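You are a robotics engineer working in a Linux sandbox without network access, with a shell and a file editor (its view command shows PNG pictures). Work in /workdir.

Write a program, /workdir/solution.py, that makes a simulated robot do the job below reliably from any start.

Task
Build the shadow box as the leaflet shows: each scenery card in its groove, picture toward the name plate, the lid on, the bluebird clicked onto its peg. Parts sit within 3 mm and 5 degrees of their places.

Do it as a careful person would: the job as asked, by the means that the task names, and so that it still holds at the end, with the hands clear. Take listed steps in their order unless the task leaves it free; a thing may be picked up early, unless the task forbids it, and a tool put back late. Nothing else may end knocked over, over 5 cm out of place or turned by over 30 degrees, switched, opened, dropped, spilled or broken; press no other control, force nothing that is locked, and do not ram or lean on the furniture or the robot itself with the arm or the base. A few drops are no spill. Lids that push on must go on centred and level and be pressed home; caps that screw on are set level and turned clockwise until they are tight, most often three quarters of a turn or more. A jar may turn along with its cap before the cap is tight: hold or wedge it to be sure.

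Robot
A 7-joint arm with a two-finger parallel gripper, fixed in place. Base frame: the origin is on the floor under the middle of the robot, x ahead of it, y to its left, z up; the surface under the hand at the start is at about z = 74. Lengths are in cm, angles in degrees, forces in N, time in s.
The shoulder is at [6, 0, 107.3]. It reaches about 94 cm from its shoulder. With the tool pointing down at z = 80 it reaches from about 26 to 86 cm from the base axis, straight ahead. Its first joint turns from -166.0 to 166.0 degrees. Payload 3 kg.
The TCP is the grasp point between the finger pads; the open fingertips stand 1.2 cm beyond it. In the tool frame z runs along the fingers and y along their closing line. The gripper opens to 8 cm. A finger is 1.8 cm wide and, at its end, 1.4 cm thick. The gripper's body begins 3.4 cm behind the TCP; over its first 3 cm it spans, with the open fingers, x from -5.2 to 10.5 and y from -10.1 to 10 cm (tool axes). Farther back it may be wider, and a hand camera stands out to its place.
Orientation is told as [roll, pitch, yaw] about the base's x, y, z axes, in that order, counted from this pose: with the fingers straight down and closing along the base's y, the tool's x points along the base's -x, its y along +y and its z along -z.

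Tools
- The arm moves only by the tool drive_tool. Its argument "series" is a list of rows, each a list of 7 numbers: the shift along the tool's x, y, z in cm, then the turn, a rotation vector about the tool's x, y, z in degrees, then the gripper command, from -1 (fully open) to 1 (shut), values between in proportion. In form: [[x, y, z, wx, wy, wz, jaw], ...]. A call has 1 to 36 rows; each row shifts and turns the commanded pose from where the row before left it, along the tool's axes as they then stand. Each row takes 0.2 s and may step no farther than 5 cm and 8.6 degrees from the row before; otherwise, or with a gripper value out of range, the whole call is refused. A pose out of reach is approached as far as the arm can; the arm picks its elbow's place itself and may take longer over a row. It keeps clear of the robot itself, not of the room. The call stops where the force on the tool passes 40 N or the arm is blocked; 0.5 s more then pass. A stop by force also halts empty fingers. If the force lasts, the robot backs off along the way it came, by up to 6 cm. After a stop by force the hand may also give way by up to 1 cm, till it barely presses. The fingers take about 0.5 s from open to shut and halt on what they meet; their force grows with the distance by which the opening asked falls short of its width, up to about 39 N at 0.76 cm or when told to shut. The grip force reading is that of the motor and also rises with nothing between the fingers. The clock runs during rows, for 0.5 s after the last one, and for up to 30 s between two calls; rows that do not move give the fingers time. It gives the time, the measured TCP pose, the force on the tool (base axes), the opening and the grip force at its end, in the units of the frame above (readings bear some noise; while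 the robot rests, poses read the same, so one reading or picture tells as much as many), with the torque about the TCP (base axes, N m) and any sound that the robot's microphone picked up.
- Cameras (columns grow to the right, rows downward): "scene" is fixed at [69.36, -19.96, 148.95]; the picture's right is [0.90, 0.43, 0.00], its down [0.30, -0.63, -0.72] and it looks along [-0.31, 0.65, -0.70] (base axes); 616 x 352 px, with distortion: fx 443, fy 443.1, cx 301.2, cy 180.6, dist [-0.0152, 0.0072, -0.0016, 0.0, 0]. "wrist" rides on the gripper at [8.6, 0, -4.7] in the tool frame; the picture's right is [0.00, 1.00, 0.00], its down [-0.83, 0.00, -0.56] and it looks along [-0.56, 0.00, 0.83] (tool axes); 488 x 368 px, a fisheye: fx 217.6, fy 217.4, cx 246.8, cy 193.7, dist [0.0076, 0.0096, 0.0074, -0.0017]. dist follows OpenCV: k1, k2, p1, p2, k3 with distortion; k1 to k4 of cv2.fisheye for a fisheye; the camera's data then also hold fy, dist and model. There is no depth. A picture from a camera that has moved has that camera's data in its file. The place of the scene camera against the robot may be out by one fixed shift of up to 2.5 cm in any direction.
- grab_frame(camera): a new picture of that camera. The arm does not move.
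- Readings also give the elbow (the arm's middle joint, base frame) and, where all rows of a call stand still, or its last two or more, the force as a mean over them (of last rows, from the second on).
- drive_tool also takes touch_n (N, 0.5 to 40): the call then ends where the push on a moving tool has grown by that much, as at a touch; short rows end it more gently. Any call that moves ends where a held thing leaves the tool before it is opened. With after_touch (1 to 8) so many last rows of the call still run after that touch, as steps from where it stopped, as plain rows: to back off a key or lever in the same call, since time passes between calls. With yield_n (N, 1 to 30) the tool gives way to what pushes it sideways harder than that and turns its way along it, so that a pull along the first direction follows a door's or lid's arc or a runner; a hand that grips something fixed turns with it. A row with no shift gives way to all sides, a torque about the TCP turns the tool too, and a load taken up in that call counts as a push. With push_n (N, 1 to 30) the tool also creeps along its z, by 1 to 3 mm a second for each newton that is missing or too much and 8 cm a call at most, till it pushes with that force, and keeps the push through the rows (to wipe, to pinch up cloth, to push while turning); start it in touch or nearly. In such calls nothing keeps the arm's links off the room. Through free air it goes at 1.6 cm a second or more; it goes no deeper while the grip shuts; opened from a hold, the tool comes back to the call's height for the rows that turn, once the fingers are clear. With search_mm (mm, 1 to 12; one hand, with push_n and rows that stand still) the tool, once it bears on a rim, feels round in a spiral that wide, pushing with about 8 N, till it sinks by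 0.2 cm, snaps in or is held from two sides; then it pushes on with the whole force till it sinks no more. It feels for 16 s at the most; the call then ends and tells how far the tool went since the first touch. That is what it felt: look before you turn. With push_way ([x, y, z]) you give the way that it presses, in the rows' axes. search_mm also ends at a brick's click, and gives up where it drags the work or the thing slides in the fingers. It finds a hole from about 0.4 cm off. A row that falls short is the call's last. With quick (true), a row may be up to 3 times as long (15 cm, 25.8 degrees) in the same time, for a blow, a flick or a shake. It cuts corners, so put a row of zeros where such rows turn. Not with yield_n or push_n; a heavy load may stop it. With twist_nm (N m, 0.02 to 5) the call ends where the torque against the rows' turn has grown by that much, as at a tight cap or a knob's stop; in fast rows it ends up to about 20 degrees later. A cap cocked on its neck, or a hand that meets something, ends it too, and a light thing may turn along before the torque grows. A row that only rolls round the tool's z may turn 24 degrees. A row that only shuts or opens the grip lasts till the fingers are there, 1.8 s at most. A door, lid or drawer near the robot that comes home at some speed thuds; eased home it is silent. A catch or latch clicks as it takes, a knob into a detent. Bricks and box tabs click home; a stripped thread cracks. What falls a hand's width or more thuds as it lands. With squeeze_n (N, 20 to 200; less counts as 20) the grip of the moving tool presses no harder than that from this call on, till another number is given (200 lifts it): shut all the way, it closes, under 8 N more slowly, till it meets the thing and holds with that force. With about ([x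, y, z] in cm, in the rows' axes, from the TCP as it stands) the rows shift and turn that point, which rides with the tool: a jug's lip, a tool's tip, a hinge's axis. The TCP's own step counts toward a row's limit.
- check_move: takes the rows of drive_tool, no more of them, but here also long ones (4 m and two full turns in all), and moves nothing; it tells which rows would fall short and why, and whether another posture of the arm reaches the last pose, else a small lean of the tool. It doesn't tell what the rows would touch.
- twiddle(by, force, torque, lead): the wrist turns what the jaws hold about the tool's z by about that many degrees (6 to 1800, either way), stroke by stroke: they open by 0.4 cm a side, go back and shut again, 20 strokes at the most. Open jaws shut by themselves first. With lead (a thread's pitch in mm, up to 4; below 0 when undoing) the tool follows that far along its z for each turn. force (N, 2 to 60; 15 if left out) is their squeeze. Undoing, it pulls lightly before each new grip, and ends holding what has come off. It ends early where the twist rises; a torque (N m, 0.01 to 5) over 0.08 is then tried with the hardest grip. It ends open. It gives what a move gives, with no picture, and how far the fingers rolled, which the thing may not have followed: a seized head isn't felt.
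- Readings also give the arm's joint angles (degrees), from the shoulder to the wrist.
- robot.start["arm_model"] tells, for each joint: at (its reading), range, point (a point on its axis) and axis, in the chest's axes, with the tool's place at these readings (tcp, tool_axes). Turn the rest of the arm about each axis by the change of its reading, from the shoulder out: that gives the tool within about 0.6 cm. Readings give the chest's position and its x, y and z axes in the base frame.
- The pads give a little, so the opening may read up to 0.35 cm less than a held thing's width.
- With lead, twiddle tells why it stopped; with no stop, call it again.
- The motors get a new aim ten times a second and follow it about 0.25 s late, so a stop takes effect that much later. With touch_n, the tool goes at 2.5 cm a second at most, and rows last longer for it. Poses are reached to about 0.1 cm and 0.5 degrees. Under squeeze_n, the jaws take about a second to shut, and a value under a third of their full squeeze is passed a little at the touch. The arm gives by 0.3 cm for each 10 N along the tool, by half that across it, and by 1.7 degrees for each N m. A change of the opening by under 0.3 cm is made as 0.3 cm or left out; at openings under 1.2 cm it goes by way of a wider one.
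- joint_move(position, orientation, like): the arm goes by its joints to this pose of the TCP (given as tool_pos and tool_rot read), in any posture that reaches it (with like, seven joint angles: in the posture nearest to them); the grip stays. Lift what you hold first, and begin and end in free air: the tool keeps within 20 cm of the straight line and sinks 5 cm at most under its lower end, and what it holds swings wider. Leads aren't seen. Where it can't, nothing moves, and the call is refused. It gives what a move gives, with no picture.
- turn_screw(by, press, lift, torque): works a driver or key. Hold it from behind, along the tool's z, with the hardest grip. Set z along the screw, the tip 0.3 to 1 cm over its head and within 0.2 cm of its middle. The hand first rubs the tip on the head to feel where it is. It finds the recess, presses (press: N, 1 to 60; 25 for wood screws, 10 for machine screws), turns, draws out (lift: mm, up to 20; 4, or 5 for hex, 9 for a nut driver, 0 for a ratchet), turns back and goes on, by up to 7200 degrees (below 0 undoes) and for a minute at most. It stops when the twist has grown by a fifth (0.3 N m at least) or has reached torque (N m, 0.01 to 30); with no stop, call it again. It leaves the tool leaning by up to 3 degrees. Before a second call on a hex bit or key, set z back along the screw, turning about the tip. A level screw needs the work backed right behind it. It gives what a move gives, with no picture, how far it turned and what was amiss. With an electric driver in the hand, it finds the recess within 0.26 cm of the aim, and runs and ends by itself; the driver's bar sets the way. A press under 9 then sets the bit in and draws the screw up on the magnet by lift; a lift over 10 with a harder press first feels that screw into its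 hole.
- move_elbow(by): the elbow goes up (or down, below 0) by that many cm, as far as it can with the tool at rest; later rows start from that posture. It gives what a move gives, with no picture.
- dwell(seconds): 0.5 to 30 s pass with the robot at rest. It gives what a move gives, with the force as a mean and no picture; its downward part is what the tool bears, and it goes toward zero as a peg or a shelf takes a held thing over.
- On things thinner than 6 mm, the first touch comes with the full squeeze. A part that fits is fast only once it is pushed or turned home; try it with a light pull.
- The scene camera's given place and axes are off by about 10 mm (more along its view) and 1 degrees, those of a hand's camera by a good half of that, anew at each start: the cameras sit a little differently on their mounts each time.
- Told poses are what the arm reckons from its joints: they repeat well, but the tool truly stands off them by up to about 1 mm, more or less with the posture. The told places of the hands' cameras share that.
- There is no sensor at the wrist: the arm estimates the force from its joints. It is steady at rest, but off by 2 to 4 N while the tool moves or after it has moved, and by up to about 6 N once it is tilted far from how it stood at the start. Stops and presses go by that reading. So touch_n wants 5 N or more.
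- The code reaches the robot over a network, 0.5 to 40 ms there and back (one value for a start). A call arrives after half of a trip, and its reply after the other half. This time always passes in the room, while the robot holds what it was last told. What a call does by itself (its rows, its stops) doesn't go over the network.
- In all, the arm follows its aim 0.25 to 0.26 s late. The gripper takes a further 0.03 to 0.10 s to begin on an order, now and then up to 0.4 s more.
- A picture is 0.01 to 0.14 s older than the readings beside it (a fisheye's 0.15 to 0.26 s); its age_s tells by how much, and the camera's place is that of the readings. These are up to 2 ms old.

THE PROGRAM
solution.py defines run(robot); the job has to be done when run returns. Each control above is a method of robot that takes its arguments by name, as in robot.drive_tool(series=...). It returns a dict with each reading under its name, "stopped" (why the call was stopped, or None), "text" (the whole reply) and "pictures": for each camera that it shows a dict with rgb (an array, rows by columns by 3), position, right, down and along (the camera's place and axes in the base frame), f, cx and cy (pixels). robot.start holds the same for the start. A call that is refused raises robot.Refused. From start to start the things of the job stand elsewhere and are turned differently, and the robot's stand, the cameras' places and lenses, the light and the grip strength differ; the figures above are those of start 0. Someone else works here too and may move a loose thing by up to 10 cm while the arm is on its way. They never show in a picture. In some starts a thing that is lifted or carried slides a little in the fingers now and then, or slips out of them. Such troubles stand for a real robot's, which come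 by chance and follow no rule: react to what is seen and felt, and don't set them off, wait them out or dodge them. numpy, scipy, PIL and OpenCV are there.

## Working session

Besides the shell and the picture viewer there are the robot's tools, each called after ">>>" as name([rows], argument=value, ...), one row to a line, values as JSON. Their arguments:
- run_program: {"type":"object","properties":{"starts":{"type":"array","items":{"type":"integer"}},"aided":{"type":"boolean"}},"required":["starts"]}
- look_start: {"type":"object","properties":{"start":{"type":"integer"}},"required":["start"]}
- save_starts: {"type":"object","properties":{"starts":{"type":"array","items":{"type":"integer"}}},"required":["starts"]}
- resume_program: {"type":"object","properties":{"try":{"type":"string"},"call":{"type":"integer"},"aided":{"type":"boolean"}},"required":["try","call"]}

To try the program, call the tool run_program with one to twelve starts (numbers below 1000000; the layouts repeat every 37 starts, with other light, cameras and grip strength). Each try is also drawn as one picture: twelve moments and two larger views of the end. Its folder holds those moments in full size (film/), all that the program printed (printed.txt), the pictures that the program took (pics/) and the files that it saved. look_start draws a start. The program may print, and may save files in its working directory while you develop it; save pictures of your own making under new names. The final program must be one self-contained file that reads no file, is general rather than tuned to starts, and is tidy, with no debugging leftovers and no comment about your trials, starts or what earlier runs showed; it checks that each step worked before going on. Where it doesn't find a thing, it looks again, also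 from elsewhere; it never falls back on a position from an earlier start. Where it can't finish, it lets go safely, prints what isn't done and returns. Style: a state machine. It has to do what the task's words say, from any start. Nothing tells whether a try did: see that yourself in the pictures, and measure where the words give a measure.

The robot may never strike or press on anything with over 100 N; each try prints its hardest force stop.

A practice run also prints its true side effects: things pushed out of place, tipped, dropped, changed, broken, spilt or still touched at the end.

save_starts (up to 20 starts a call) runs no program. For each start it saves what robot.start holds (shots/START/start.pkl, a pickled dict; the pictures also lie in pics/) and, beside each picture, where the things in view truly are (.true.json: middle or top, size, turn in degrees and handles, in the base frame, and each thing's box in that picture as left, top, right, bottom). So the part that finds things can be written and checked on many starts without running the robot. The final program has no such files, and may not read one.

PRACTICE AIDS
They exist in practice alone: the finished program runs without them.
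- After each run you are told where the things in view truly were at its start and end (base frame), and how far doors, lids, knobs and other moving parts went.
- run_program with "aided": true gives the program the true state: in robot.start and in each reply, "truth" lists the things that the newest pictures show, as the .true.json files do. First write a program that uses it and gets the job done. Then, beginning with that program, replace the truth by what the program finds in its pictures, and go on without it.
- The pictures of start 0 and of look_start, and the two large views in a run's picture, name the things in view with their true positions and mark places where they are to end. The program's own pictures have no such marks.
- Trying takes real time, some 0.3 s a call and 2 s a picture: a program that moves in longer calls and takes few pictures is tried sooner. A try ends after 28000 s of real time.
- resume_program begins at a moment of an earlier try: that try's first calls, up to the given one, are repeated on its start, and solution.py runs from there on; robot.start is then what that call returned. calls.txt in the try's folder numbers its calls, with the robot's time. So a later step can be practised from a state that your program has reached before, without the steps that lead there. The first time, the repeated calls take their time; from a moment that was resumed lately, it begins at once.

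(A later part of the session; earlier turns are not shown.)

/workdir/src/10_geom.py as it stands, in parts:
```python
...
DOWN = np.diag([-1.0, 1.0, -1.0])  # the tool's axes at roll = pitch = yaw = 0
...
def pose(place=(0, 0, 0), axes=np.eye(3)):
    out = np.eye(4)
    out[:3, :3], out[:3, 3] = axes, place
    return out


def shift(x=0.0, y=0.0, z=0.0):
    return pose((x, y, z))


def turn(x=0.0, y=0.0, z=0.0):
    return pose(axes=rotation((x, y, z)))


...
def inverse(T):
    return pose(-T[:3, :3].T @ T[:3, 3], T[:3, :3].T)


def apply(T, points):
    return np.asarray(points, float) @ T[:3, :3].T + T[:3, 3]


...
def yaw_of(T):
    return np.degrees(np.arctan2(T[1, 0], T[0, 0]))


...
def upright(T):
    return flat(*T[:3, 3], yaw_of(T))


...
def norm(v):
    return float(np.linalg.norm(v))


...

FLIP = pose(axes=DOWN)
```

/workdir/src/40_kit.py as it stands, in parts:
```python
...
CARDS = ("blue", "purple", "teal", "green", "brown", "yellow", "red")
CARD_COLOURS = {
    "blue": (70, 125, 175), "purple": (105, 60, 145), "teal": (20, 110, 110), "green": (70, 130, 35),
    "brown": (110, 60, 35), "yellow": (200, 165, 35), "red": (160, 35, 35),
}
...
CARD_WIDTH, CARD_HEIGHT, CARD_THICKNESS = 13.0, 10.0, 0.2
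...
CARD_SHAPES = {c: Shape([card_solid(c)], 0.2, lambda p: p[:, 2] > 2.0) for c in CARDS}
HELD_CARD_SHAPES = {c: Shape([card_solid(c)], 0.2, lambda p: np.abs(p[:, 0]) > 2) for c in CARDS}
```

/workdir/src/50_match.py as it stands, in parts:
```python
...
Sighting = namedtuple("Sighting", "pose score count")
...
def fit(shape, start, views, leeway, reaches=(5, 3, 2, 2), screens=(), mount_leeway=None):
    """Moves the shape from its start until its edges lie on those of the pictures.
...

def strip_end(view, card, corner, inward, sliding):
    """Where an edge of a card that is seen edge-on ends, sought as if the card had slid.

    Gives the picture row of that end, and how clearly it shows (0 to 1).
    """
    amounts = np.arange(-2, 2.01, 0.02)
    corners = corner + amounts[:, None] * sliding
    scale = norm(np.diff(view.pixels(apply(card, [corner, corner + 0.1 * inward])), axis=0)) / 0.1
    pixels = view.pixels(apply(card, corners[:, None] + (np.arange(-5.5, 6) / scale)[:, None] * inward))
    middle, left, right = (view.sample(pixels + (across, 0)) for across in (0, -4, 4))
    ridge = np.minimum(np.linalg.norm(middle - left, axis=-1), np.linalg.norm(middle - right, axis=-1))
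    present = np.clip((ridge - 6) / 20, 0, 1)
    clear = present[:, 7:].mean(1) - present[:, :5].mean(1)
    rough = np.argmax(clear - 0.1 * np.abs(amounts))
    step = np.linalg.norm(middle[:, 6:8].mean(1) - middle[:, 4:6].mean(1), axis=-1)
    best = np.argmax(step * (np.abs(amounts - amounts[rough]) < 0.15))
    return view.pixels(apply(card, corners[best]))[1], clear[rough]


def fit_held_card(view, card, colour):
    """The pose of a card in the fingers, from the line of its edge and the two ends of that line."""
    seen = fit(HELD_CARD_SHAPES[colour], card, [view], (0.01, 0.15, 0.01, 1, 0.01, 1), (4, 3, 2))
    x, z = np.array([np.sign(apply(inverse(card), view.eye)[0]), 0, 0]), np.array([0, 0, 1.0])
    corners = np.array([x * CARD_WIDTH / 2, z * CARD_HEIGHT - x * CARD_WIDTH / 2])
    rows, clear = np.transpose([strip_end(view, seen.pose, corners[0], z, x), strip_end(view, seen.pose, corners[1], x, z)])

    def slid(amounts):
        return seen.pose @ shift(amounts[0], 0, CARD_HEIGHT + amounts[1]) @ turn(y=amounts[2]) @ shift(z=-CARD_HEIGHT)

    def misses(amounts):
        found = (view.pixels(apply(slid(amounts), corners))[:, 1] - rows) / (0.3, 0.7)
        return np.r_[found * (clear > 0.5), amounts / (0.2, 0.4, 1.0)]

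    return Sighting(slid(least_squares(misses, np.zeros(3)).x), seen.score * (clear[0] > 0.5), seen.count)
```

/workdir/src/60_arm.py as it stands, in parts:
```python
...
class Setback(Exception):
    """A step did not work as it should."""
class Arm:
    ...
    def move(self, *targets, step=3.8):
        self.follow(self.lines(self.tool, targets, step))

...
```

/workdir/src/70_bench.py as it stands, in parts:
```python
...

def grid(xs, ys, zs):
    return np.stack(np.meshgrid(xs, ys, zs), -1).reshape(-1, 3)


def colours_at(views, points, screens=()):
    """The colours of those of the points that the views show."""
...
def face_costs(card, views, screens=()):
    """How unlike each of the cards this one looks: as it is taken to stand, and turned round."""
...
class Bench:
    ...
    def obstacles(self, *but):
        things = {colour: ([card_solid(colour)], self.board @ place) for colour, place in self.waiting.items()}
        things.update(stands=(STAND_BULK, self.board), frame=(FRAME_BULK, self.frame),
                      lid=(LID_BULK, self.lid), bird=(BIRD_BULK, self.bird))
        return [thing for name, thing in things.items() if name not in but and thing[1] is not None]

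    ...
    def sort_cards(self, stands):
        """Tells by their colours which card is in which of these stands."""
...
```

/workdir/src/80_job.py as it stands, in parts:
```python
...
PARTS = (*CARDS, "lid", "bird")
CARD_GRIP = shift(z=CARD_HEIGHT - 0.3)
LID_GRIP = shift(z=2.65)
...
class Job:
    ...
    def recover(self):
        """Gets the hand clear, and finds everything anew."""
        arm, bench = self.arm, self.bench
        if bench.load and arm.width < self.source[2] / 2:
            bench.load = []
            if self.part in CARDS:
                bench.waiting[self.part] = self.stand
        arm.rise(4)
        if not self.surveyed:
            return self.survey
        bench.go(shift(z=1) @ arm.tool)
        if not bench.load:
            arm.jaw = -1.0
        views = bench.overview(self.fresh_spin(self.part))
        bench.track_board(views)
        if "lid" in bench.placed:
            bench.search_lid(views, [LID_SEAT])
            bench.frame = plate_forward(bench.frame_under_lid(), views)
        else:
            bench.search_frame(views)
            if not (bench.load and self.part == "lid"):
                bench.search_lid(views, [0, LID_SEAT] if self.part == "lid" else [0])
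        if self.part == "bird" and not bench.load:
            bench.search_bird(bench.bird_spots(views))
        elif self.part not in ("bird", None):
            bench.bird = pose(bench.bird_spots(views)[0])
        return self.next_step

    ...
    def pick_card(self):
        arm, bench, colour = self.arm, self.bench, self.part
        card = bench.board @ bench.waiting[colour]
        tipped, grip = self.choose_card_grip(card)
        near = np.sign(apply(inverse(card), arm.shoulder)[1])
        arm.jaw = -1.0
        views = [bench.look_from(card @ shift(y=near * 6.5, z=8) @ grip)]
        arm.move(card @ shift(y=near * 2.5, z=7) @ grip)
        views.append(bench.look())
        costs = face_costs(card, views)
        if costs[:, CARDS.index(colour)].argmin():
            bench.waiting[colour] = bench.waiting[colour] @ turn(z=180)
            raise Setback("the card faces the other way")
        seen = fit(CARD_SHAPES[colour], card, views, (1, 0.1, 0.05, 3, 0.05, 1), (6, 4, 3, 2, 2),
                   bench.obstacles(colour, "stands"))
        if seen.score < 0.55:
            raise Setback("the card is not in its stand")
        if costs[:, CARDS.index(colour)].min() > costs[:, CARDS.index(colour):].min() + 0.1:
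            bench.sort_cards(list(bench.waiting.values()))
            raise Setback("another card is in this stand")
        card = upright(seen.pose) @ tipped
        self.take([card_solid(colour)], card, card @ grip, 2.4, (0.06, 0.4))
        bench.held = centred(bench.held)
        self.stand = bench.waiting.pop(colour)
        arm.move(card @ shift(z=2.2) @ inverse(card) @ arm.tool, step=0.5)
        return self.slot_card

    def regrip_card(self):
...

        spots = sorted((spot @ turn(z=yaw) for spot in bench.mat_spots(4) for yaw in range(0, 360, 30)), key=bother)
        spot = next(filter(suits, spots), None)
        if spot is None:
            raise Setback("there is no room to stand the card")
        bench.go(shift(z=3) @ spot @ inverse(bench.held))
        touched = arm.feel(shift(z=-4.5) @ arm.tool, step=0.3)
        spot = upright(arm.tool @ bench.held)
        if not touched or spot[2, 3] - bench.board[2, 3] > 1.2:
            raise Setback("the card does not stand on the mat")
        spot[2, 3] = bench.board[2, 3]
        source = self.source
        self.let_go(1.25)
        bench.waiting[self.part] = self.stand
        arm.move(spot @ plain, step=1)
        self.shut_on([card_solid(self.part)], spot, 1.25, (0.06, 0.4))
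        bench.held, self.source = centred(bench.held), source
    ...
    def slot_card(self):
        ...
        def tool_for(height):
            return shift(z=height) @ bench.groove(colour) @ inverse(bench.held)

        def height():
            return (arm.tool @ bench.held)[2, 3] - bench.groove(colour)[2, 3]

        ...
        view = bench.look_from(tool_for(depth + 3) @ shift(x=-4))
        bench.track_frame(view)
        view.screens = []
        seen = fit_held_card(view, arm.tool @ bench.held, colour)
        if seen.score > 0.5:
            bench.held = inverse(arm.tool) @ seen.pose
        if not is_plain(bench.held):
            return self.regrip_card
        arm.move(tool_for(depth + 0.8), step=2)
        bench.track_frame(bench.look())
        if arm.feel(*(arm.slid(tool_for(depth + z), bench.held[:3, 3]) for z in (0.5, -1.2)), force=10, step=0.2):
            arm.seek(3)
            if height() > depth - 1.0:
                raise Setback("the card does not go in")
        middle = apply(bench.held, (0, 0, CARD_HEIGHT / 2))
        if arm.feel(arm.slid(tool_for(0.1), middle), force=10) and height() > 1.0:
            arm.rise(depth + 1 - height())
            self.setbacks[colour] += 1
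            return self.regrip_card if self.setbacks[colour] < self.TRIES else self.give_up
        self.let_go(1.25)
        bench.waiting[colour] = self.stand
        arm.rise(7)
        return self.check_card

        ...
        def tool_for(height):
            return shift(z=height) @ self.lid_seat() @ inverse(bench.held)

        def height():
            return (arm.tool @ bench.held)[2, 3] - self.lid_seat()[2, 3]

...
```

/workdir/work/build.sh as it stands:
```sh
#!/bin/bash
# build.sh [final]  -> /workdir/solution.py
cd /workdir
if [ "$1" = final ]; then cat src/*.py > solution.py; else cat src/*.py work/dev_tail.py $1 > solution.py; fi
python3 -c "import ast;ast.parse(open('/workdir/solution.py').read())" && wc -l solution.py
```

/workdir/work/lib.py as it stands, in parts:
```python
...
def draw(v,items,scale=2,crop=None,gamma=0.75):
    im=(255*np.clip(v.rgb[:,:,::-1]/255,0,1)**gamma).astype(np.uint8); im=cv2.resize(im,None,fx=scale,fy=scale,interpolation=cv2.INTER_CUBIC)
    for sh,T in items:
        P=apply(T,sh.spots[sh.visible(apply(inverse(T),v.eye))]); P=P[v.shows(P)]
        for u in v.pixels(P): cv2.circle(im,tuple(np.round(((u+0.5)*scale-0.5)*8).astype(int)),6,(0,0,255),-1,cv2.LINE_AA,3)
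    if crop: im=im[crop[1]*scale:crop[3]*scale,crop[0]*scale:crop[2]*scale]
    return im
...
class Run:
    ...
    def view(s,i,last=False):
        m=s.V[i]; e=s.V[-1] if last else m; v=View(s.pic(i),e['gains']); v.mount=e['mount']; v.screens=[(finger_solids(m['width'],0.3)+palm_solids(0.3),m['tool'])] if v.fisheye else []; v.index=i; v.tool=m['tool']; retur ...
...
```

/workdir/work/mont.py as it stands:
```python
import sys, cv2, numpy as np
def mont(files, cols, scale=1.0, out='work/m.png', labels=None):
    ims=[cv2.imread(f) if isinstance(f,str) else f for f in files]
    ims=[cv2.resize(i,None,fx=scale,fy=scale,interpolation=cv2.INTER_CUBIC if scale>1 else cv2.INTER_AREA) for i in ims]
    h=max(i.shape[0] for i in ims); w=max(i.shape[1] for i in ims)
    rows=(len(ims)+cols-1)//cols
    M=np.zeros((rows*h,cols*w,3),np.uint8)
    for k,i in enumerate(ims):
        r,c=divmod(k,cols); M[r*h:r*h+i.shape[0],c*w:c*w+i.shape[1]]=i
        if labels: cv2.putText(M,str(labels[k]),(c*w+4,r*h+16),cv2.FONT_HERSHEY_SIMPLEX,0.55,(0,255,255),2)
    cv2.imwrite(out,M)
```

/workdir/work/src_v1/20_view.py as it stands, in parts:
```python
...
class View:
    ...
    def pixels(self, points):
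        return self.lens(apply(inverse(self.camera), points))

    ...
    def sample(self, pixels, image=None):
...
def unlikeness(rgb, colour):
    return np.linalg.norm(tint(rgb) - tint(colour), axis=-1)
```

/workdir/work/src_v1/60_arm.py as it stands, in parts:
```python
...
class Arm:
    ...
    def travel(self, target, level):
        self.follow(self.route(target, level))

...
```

```bash
cd /workdir/work; cat > t20.py <<'E'
from lib import *
for name in ['013_start35','013_start10','013_start12','013_start13']:
    r=Run(name); print(name)
    for i,m in enumerate(r.V):
        if m['held'] is None: continue
        part=[p for p in PARTS if p not in m['placed']][0]
        if part not in CARDS: continue
        t=[t for t in r.C[m['call']][2].get('truth') or [] if t['name'].startswith(part)]
        if not t: print(i,part,'no truth'); continue
        t=t[0]
        c=apply(inverse(m['tool']),t['centre']); e=apply(m['held'],(0,0,5))
        print(i,m['where'][:18],part,'true centre in tool',c,'expected',e,'w',m['width'],{k:v for k,v in t.items() if k in('yaw','tilt','size')}, 'tool yaw',round(yaw_of(m['tool']),1))
E
python3 t20.py
```

```text
013_start35
12 slot_card blue true centre in tool [-0.01 -0.02  4.65] expected [0.03 0.   4.7 ] w 0.17 {'size': [13.0, 0.2, 10.0], 'yaw': -45.0, 'tilt': 0} tool yaw -45.3
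13 slot_card blue true centre in tool [-0.06 -0.04  4.62] expected [ 0.01 -0.06  4.71] w 0.17 {'size': [13.0, 0.2, 10.0], 'yaw': -45.0, 'tilt': 0} tool yaw -44.8
17 slot_card purple true centre in tool [-0.03 -0.02  4.7 ] expected [0.02 0.   4.73] w 0.14 {'size': [13.0, 0.2, 10.0], 'yaw': -45.0, 'tilt': 0} tool yaw -45.3
18 slot_card purple true centre in tool [-0.09 -0.06  4.69] expected [-0.02 -0.03  4.75] w 0.14 {'size': [13.0, 0.2, 10.0], 'yaw': -45.0, 'tilt': 0} tool yaw -44.8
22 slot_card teal true centre in tool [ 0.05 -0.1   4.73] expected [ 0.04 -0.    4.74] w 0.14 {'size': [13.0, 0.2, 10.0], 'yaw': -45.0, 'tilt': 0} tool yaw -44.8
23 slot_card teal true centre in tool [ 0.1  -0.04  4.66] expected [ 0.04 -0.    4.74] w 0.14 {'size': [13.0, 0.2, 10.0], 'yaw': -46.0, 'tilt': 0} tool yaw -45.7
27 slot_card green true centre in tool [-0.14 -0.04  4.6 ] expected [-0.04  0.    4.71] w 0.14 {'size': [13.0, 0.2, 10.0], 'yaw': -45.0, 'tilt': 0} tool yaw -45.5
28 slot_card green true centre in tool [-0.19 -0.1   4.63] expected [-0.1  -0.03  4.69] w 0.14 {'size': [13.0, 0.2, 10.0], 'yaw': -45.0, 'tilt': 0} tool yaw -45.4
32 slot_card brown true centre in tool [-0.08 -0.07  4.77] expected [ 0.05 -0.    4.78] w 0.14 {'size': [13.0, 0.2, 10.0], 'yaw': -45.0, 'tilt': 0} tool yaw -45.3
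33 slot_card brown true centre in tool [ 0.   -0.07  4.75] expected [-0.02 -0.02  4.85] w 0.14 {'size': [13.0, 0.2, 10.0], 'yaw': -45.0, 'tilt': 0} tool yaw -45.3
37 slot_card yellow true centre in tool [-0.04 -0.01  4.68] expected [0.04 0.   4.71] w 0.14 {'size': [13.0, 0.2, 10.0], 'yaw': -45.0, 'tilt': 0} tool yaw -45.1
38 slot_card yellow true centre in tool [-0.06 -0.08  4.63] expected [-0.03 -0.03  4.73] w 0.14 {'size': [13.0, 0.2, 10.0], 'yaw': -46.0, 'tilt': 0} tool yaw -45.6
42 slot_card red true centre in tool [-0.18 -0.04  4.71] expected [-0.07  0.    4.7 ] w 0.17 {'size': [13.0, 0.2, 10.0], 'yaw': -45.0, 'tilt': 0} tool yaw -45.0
43 slot_card red true centre in tool [-0.24 -0.03  4.74] expected [-0.18 -0.02  4.84] w 0.17 {'size': [13.0, 0.2, 10.0], 'yaw': -45.0, 'tilt': 0} tool yaw -45.4
013_start10
12 slot_card blue true centre in tool [ 0.07 -0.11  5.26] expected [-0.01  0.    4.73] w 0.12 {'size': [13.0, 0.2, 10.0], 'yaw': 126.0, 'tilt': 0} tool yaw -54.0
13 slot_card blue true centre in tool [ 0.02 -0.06  5.18] expected [ 0.02 -0.01  5.24] w 0.12 {'size': [13.0, 0.2, 10.0], 'yaw': 126.0, 'tilt': 0} tool yaw -53.9
17 slot_card purple true centre in tool [-0.02  0.08  4.61] expected [-0.01  0.    4.73] w 0.14 {'size': [13.0, 0.2, 10.0], 'yaw': 126.0, 'tilt': 0} tool yaw 126.5
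18 slot_card purple true centre in tool [0.01 0.02 4.59] expected [ 0.02 -0.    4.16] w 0.14 {'size': [13.0, 0.2, 10.0], 'yaw': 126.0, 'tilt': 0} tool yaw 126.4
22 slot_card teal true centre in tool [0.05 0.05 4.77] expected [-0.04 -0.    4.75] w 0.14 {'size': [13.0, 0.2, 10.0], 'yaw': 127.0, 'tilt': 0} tool yaw 126.6
23 slot_card teal true centre in tool [0.04 0.09 4.77] expected [-0.04 -0.    4.84] w 0.14 {'size': [13.0, 0.2, 10.0], 'yaw': 127.0, 'tilt': 0} tool yaw 126.6
27 slot_card green true centre in tool [ 0.13 -0.    4.62] expected [ 0.01 -0.    4.75] w 0.14 {'size': [13.0, 0.2, 10.0], 'yaw': 126.0, 'tilt': 0} tool yaw 126.4
28 slot_card green true centre in tool [0.13 0.04 4.65] expected [0.04 0.   4.73] w 0.14 {'size': [13.0, 0.2, 10.0], 'yaw': 126.0, 'tilt': 0} tool yaw 126.5
32 slot_card brown true centre in tool [0.12 0.05 4.83] expected [0.03 0.   4.68] w 0.14 {'size': [13.0, 0.2, 10.0], 'yaw': 126.0, 'tilt': 0} tool yaw 126.3
33 slot_card brown true centre in tool [ 0.07 -0.    4.76] expected [ 0.01 -0.    4.9 ] w 0.14 {'size': [13.0, 0.2, 10.0], 'yaw': 126.0, 'tilt': 0} tool yaw 126.4
37 slot_card yellow true centre in tool [-0.09  0.05  4.61] expected [-0.06 -0.    4.71] w 0.14 {'size': [13.0, 0.2, 10.0], 'yaw': 126.0, 'tilt': 0} tool yaw 126.5
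38 slot_card yellow true centre in tool [-0.08  0.04  4.6 ] expected [0.06 0.   4.71] w 0.14 {'size': [13.0, 0.2, 10.0], 'yaw': 126.0, 'tilt': 0} tool yaw 126.4
39 slot_card yellow true centre in tool [-0.1   0.02  4.63] expected [-0.1  -0.01  4.76] w 0.14 {'size': [13.0, 0.2, 10.0], 'yaw': 126.0, 'tilt': 0} tool yaw 126.5
48 slot_card red true centre in tool [ 0.05 -0.01  4.64] expected [0.05 0.   4.68] w 0.14 {'size': [13.0, 0.2, 10.0], 'yaw': -53.0, 'tilt': 0} tool yaw -53.4
49 slot_card red true centre in tool [ 0.1  -0.03  4.63] expected [0.05 0.   4.68] w 0.14 {'size': [13.0, 0.2, 10.0], 'yaw': -53.0, 'tilt': 0} tool yaw -53.4
013_start12
12 slot_card blue true centre in tool [ 0.   -0.05  4.63] expected [ 0.05 -0.    4.69] w 0.12 {'size': [13.0, 0.2, 10.0], 'yaw': 51.0, 'tilt': 0} tool yaw 50.9
13 overview<recover blue true centre in tool [0.1  0.05 5.08] expected [ 0.22 -0.01  3.11] w 0.09 {'size': [13.0, 0.2, 10.0], 'yaw': -117.0, 'tilt': 0} tool yaw -117.2
14 overview<recover blue true centre in tool [ 0.05 -0.02  5.13] expected [ 0.22 -0.01  3.11] w 0.09 {'size': [13.0, 0.2, 10.0], 'yaw': -93.0, 'tilt': 0} tool yaw -93.3
15 overview<recover blue true centre in tool [ 0.01 -0.    5.16] expected [ 0.22 -0.01  3.11] w 0.09 {'size': [13.0, 0.2, 10.0], 'yaw': -68.0, 'tilt': 0} tool yaw -67.9
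013_start13
12 slot_card blue true centre in tool [ 0.06 -0.01  5.49] expected [0.03 0.   4.79] w 0.1 {'size': [13.0, 0.2, 10.0], 'yaw': -55.0, 'tilt': 0} tool yaw 124.6
```

```bash
cd /workdir/work; cat > t21.py <<'E'
from lib import *
ims=[];labs=[]
for name,idx in [('013_start35',[12,22]),('013_start10',[12,17,37,48]),('013_start12',[12,13]),('013_start13',[12])]:
    r=Run(name)
    for i in idx:
        v=r.view(i); ims.append(draw(v,[],3,(200,10,300,330))); labs.append(f'{name[-2:]} {i}')
mont(ims,9,0.7,'/workdir/work/a.png',labs)
E
python3 t21.py
```

```text
(no output)
```

View /workdir/work/a.png

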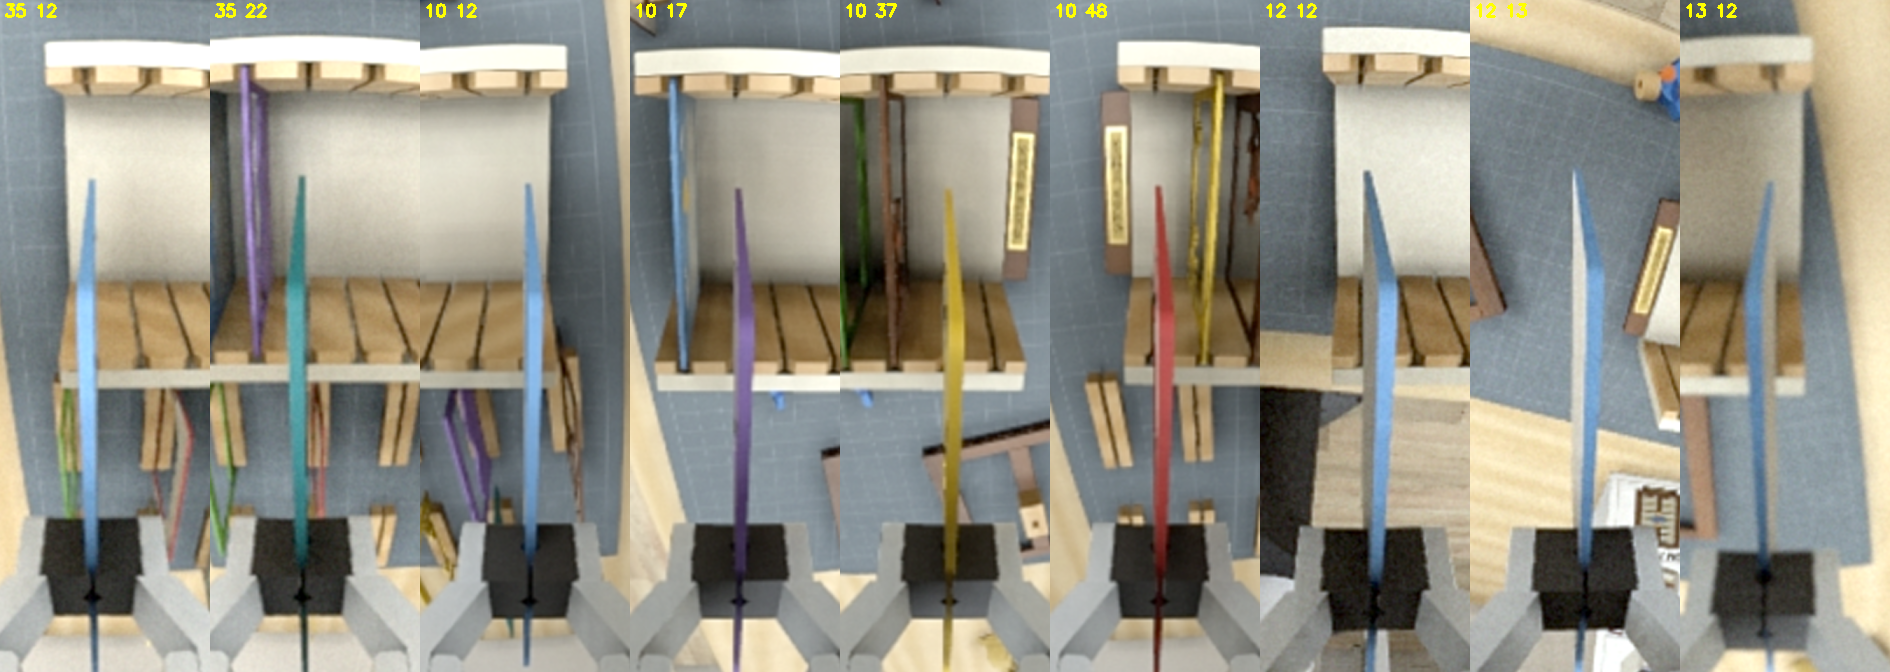

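```bash
cd /workdir/work; cat > t22.py <<'E'
from lib import *
r=Run('013_start35')
def rect(v,T,us,vs,f,step=1,s=1):
    U,V=np.meshgrid(us,vs); P=apply(T,f(U,V)); im=v.sample(v.pixels(P)); im=(255*np.clip(im[:,:,::-1]/255,0,1)**0.6).astype(np.uint8).copy()
    for a in np.arange(np.ceil(min(us)),max(us),step):
        j=int(np.argmin(abs(us-a))); im[::4,j]=(0,0,255); cv2.putText(im,'%g'%a,(j+2,12),0,0.4,(0,255,255))
    for a in np.arange(np.ceil(min(vs)),max(vs),step):
        j=int(np.argmin(abs(vs-a))); im[j,::4]=(0,0,255); cv2.putText(im,'%g'%a,(2,j-2),0,0.4,(0,255,255))
    return im
ims=[]
for i in (12,14):
    v=r.view(i); print(r.V[i]['width'])
    ims.append(rect(v,v.tool,np.arange(-4,4,0.0125),np.arange(-3.5,2,0.0125),lambda U,V:np.stack([0*U+0.9,U,V],-1)))
mont(ims,2,1,'/workdir/work/a.png',['a','b'])
E
python3 t22.py
```

```text
0.17
1.26
```

View /workdir/work/a.png

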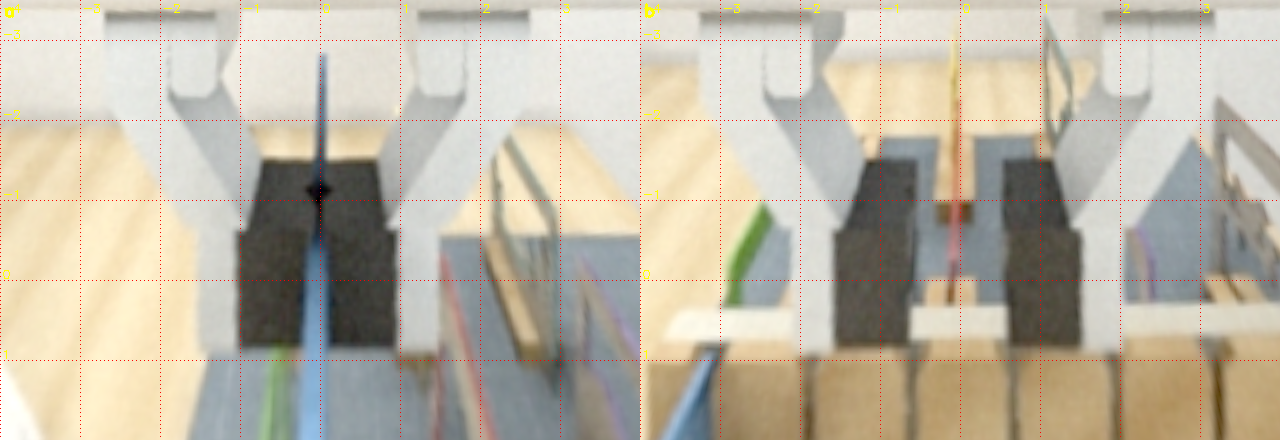

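```bash
cd /workdir
python3 - <<'E'
import re
p='/workdir/src/50_match.py'; s=open(p).read()
i=s.index('def strip_end'); 
s=s[:i]+'''def fit_held_card(view, card, colour):
    """The pose of a card in the fingers, which shows edge-on: from that line, and from where the line ends."""
    seen = fit(HELD_CARD_SHAPES[colour], card, [view], (0.01, 0.15, 0.01, 1, 0.01, 1), (4, 3, 2))
    slides = np.arange(-2, 2.01, 0.02)
    corners = grid(np.sign(apply(inverse(card), view.eye)[0]) * CARD_WIDTH / 2 + slides, 0, 0)
    scale = norm(np.diff(view.pixels(apply(seen.pose, corners[100] + grid(0, 0, (0, 0.1)))), axis=0)) / 0.1
    pixels = view.pixels(apply(seen.pose, corners[:, None] + grid(0, 0, np.arange(-5.5, 6) / scale)))
    middle, left, right = (view.sample(pixels + (across, 0)) for across in (0, -4, 4))
    ridge = np.minimum(np.linalg.norm(middle - left, axis=-1), np.linalg.norm(middle - right, axis=-1))
    present = np.clip((ridge - 6) / 20, 0, 1)
    clear = present[:, 7:].mean(1) - present[:, :5].mean(1)
    rough = np.argmax(clear - 0.1 * np.abs(slides))
    step = np.linalg.norm(middle[:, 6:8].mean(1) - middle[:, 4:6].mean(1), axis=-1)
    slide = slides[np.argmax(step * (np.abs(slides - slides[rough]) < 0.15))]
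    return Sighting(seen.pose @ shift(x=slide * (clear[rough] > 0.5)), seen.score, seen.count)
'''
open(p,'w').write(s)
p='/workdir/src/70_bench.py'; s=open(p).read()
g='''def grid(xs, ys, zs):
    return np.stack(np.meshgrid(xs, ys, zs), -1).reshape(-1, 3)


'''
s=s.replace(g,''); open(p,'w').write(s)
p='/workdir/src/10_geom.py'; s=open(p).read()
s=s.replace('FLIP = pose(axes=DOWN)',g+'FLIP = pose(axes=DOWN)'); open(p,'w').write(s)
p='/workdir/src/80_job.py'; s=open(p).read()
s=s.replace("CARD_GRIP = shift(z=CARD_HEIGHT - 0.3)","CARD_GRIP = shift(z=CARD_HEIGHT - 0.6)")
s=s.replace("if bench.load and arm.width < self.source[2] / 2:","if bench.load and arm.width < 0.03:")
old=s[s.index("        costs = face_costs(card, views)\n"):s.index("        card = upright(seen.pose) @ tipped")]
new='''        seen = fit(CARD_SHAPES[colour], card, views, (1, 0.1, 0.05, 3, 0.05, 1), (6, 4, 3, 2, 2),
                   bench.obstacles(colour, "stands"))
        if seen.score < 0.55:
            raise Setback("the card is not in its stand")
        costs = face_costs(seen.pose, views)[:, CARDS.index(colour):]
        print("COSTS", colour, costs.round(2).tolist())
        if costs[1, 0] < costs[0, 0] - 0.2:
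            bench.waiting[colour] = bench.waiting[colour] @ turn(z=180)
            raise Setback("the card faces the other way")
        if costs[0, 0] > costs[0].min() + 0.1:
            bench.sort_cards(list(bench.waiting.values()))
            raise Setback("another card is in this stand")
'''
s=s.replace(old,new)
s=s.replace("spot[2, 3] - bench.board[2, 3] > 1.2","spot[2, 3] - bench.board[2, 3] > 2.2")
s=s.replace("arm.move(tool_for(depth + 0.8), step=2)","arm.move(tool_for(depth + 1.8), step=2)")
s=s.replace("for z in (0.5, -1.2)), force=10, step=0.2)","for z in (1.5, -1.2)), force=10, step=0.25)")
s=s.replace("force=10) and height() > 1.0:","force=10) and height() > 2.0:")
open(p,'w').write(s)
E
cd work; cat > t23.py <<'E'
from lib import *
for name in ['013_start35','013_start10','013_start12','013_start13']:
    r=Run(name)
    for i,m in enumerate(r.V):
        if m['held'] is None or not m['where'].startswith('slot'): continue
        part=[p for p in PARTS if p not in m['placed']][0]
        t=[t for t in r.C[m['call']][2].get('truth') or [] if t['name'].startswith(part)][0]
        v=r.view(i); v.screens=[]
        H=m['held'].copy(); H[2,3]=9.7
        s=fit_held_card(v,m['tool']@H,part)
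        print(name,i,part,'true',apply(inverse(m['tool']),t['centre']),'est',apply(inverse(m['tool'])@s.pose,(0,0,5)),round(s.score,2))
E
python3 t23.py; ./build.sh
```

```text
013_start35 12 blue true [-0.01 -0.02  4.65] est [ 0.01 -0.06  4.7 ] 0.9
013_start35 13 blue true [-0.06 -0.04  4.62] est [ 0.25 -0.05  4.7 ] 0.83
013_start35 17 purple true [-0.03 -0.02  4.7 ] est [-0.07 -0.03  4.7 ] 0.88
013_start35 18 purple true [-0.09 -0.06  4.69] est [ 0.28 -0.03  4.7 ] 0.84
013_start35 22 teal true [ 0.05 -0.1   4.73] est [ 0.22 -0.03  4.7 ] 0.9
013_start35 23 teal true [ 0.1  -0.04  4.66] est [ 0.3  -0.03  4.7 ] 0.86
013_start35 27 green true [-0.14 -0.04  4.6 ] est [-0.12 -0.03  4.7 ] 0.91
013_start35 28 green true [-0.19 -0.1   4.63] est [ 0.14 -0.03  4.7 ] 0.87
013_start35 32 brown true [-0.08 -0.07  4.77] est [-0.03 -0.02  4.7 ] 0.86
013_start35 33 brown true [ 0.   -0.07  4.75] est [ 0.16 -0.02  4.7 ] 0.86
013_start35 37 yellow true [-0.04 -0.01  4.68] est [-0.04 -0.03  4.7 ] 0.92
013_start35 38 yellow true [-0.06 -0.08  4.63] est [ 0.21 -0.03  4.7 ] 0.89
013_start35 42 red true [-0.18 -0.04  4.71] est [-0.17 -0.02  4.7 ] 0.9
013_start35 43 red true [-0.24 -0.03  4.74] est [ 0.06 -0.02  4.7 ] 0.91
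013_start10 12 blue true [ 0.07 -0.11  5.26] est [ 0.11 -0.01  4.7 ] 0.75
013_start10 13 blue true [ 0.02 -0.06  5.18] est [ 0.4  -0.01  4.7 ] 0.76
013_start10 17 purple true [-0.02  0.08  4.61] est [-0.09 -0.    4.7 ] 0.77
013_start10 18 purple true [0.01 0.02 4.59] est [ 0.22 -0.    4.7 ] 0.71
013_start10 22 teal true [0.05 0.05 4.77] est [ 0.04 -0.    4.7 ] 0.78
013_start10 23 teal true [0.04 0.09 4.77] est [0.12 0.   4.7 ] 0.75
013_start10 27 green true [ 0.13 -0.    4.62] est [0.05 0.   4.7 ] 0.75
013_start10 28 green true [0.13 0.04 4.65] est [ 0.1 -0.   4.7] 0.73
013_start10 32 brown true [0.12 0.05 4.83] est [ 0.05 -0.    4.7 ] 0.81
013_start10 33 brown true [ 0.07 -0.    4.76] est [ 0.26 -0.01  4.7 ] 0.79
013_start10 37 yellow true [-0.09  0.05  4.61] est [-0.1 -0.   4.7] 0.74
013_start10 38 yellow true [-0.08  0.04  4.6 ] est [-0.13 -0.01  4.7 ] 0.72
013_start10 39 yellow true [-0.1   0.02  4.63] est [ 0.14 -0.01  4.7 ] 0.73
013_start10 48 red true [ 0.05 -0.01  4.64] est [0.05 0.   4.7 ] 0.88
013_start10 49 red true [ 0.1  -0.03  4.63] est [0.31 0.01 4.7 ] 0.87
013_start12 12 blue true [ 0.   -0.05  4.63] est [ 0.01 -0.02  4.7 ] 0.84
013_start13 12 blue true [ 0.06 -0.01  5.49] est [-0.97  0.03  4.7 ] 0.59
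1709 solution.py
```

```bash
cd /workdir; python3 - <<'E'
p='/workdir/src/50_match.py'; s=open(p).read()
i=s.index('    middle, left, right = ')
s=s[:i]+'''    across = view.sample(pixels[:, :, None] + grid((-6, -2, -1, 0, 1, 2, 6), 0, 0)[:, :2])
    unlike = unlikeness(across, CARD_COLOURS[colour])
    present = np.clip((np.minimum(unlike[..., 0], unlike[..., -1]) - unlike[..., 1:-1].min(-1)) / 0.15, 0, 1)
    clear = present[:, 7:].mean(1) - present[:, :5].mean(1)
    rough = np.argmax(clear - 0.1 * np.abs(slides))
    middle = across[:, :, 1:-1].mean(2)
    step = np.linalg.norm(middle[:, 6:8].mean(1) - middle[:, 4:6].mean(1), axis=-1)
    slide = slides[np.argmax(step * (np.abs(slides - slides[rough]) < 0.2))]
    return Sighting(seen.pose @ shift(x=slide * (clear[rough] > 0.5)), seen.score, seen.count)
'''
open(p,'w').write(s)
E
cd work; python3 t23.py; ./build.sh
```

```text
013_start35 12 blue true [-0.01 -0.02  4.65] est [ 0.01 -0.06  4.7 ] 0.9
013_start35 13 blue true [-0.06 -0.04  4.62] est [ 0.25 -0.05  4.7 ] 0.83
013_start35 17 purple true [-0.03 -0.02  4.7 ] est [-0.07 -0.03  4.7 ] 0.88
013_start35 18 purple true [-0.09 -0.06  4.69] est [ 0.28 -0.03  4.7 ] 0.84
013_start35 22 teal true [ 0.05 -0.1   4.73] est [ 0.08 -0.03  4.7 ] 0.9
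013_start35 23 teal true [ 0.1  -0.04  4.66] est [ 0.3  -0.03  4.7 ] 0.86
013_start35 27 green true [-0.14 -0.04  4.6 ] est [-0.12 -0.03  4.7 ] 0.91
013_start35 28 green true [-0.19 -0.1   4.63] est [ 0.14 -0.03  4.7 ] 0.87
013_start35 32 brown true [-0.08 -0.07  4.77] est [-0.03 -0.02  4.7 ] 0.86
013_start35 33 brown true [ 0.   -0.07  4.75] est [ 0.16 -0.02  4.7 ] 0.86
013_start35 37 yellow true [-0.04 -0.01  4.68] est [-0.04 -0.03  4.7 ] 0.92
013_start35 38 yellow true [-0.06 -0.08  4.63] est [ 0.19 -0.03  4.7 ] 0.89
013_start35 42 red true [-0.18 -0.04  4.71] est [-0.17 -0.02  4.7 ] 0.9
013_start35 43 red true [-0.24 -0.03  4.74] est [ 0.06 -0.02  4.7 ] 0.91
013_start10 12 blue true [ 0.07 -0.11  5.26] est [ 0.11 -0.01  4.7 ] 0.75
013_start10 13 blue true [ 0.02 -0.06  5.18] est [ 0.4  -0.01  4.7 ] 0.76
013_start10 17 purple true [-0.02  0.08  4.61] est [-0.09 -0.    4.7 ] 0.77
013_start10 18 purple true [0.01 0.02 4.59] est [ 0.22 -0.    4.7 ] 0.71
013_start10 22 teal true [0.05 0.05 4.77] est [ 0.04 -0.    4.7 ] 0.78
013_start10 23 teal true [0.04 0.09 4.77] est [0.14 0.   4.7 ] 0.75
013_start10 27 green true [ 0.13 -0.    4.62] est [0.05 0.   4.7 ] 0.75
013_start10 28 green true [0.13 0.04 4.65] est [ 0.04 -0.    4.7 ] 0.73
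013_start10 32 brown true [0.12 0.05 4.83] est [ 0.05 -0.    4.7 ] 0.81
013_start10 33 brown true [ 0.07 -0.    4.76] est [ 0.18 -0.01  4.7 ] 0.79
013_start10 37 yellow true [-0.09  0.05  4.61] est [-0.1 -0.   4.7] 0.74
013_start10 38 yellow true [-0.08  0.04  4.6 ] est [-0.17 -0.01  4.7 ] 0.72
013_start10 39 yellow true [-0.1   0.02  4.63] est [ 0.1  -0.01  4.7 ] 0.73
013_start10 48 red true [ 0.05 -0.01  4.64] est [-0.05  0.    4.7 ] 0.88
013_start10 49 red true [ 0.1  -0.03  4.63] est [0.31 0.01 4.7 ] 0.87
013_start12 12 blue true [ 0.   -0.05  4.63] est [ 0.01 -0.02  4.7 ] 0.84
013_start13 12 blue true [ 0.06 -0.01  5.49] est [0.13 0.02 4.7 ] 0.59
1710 solution.py
```

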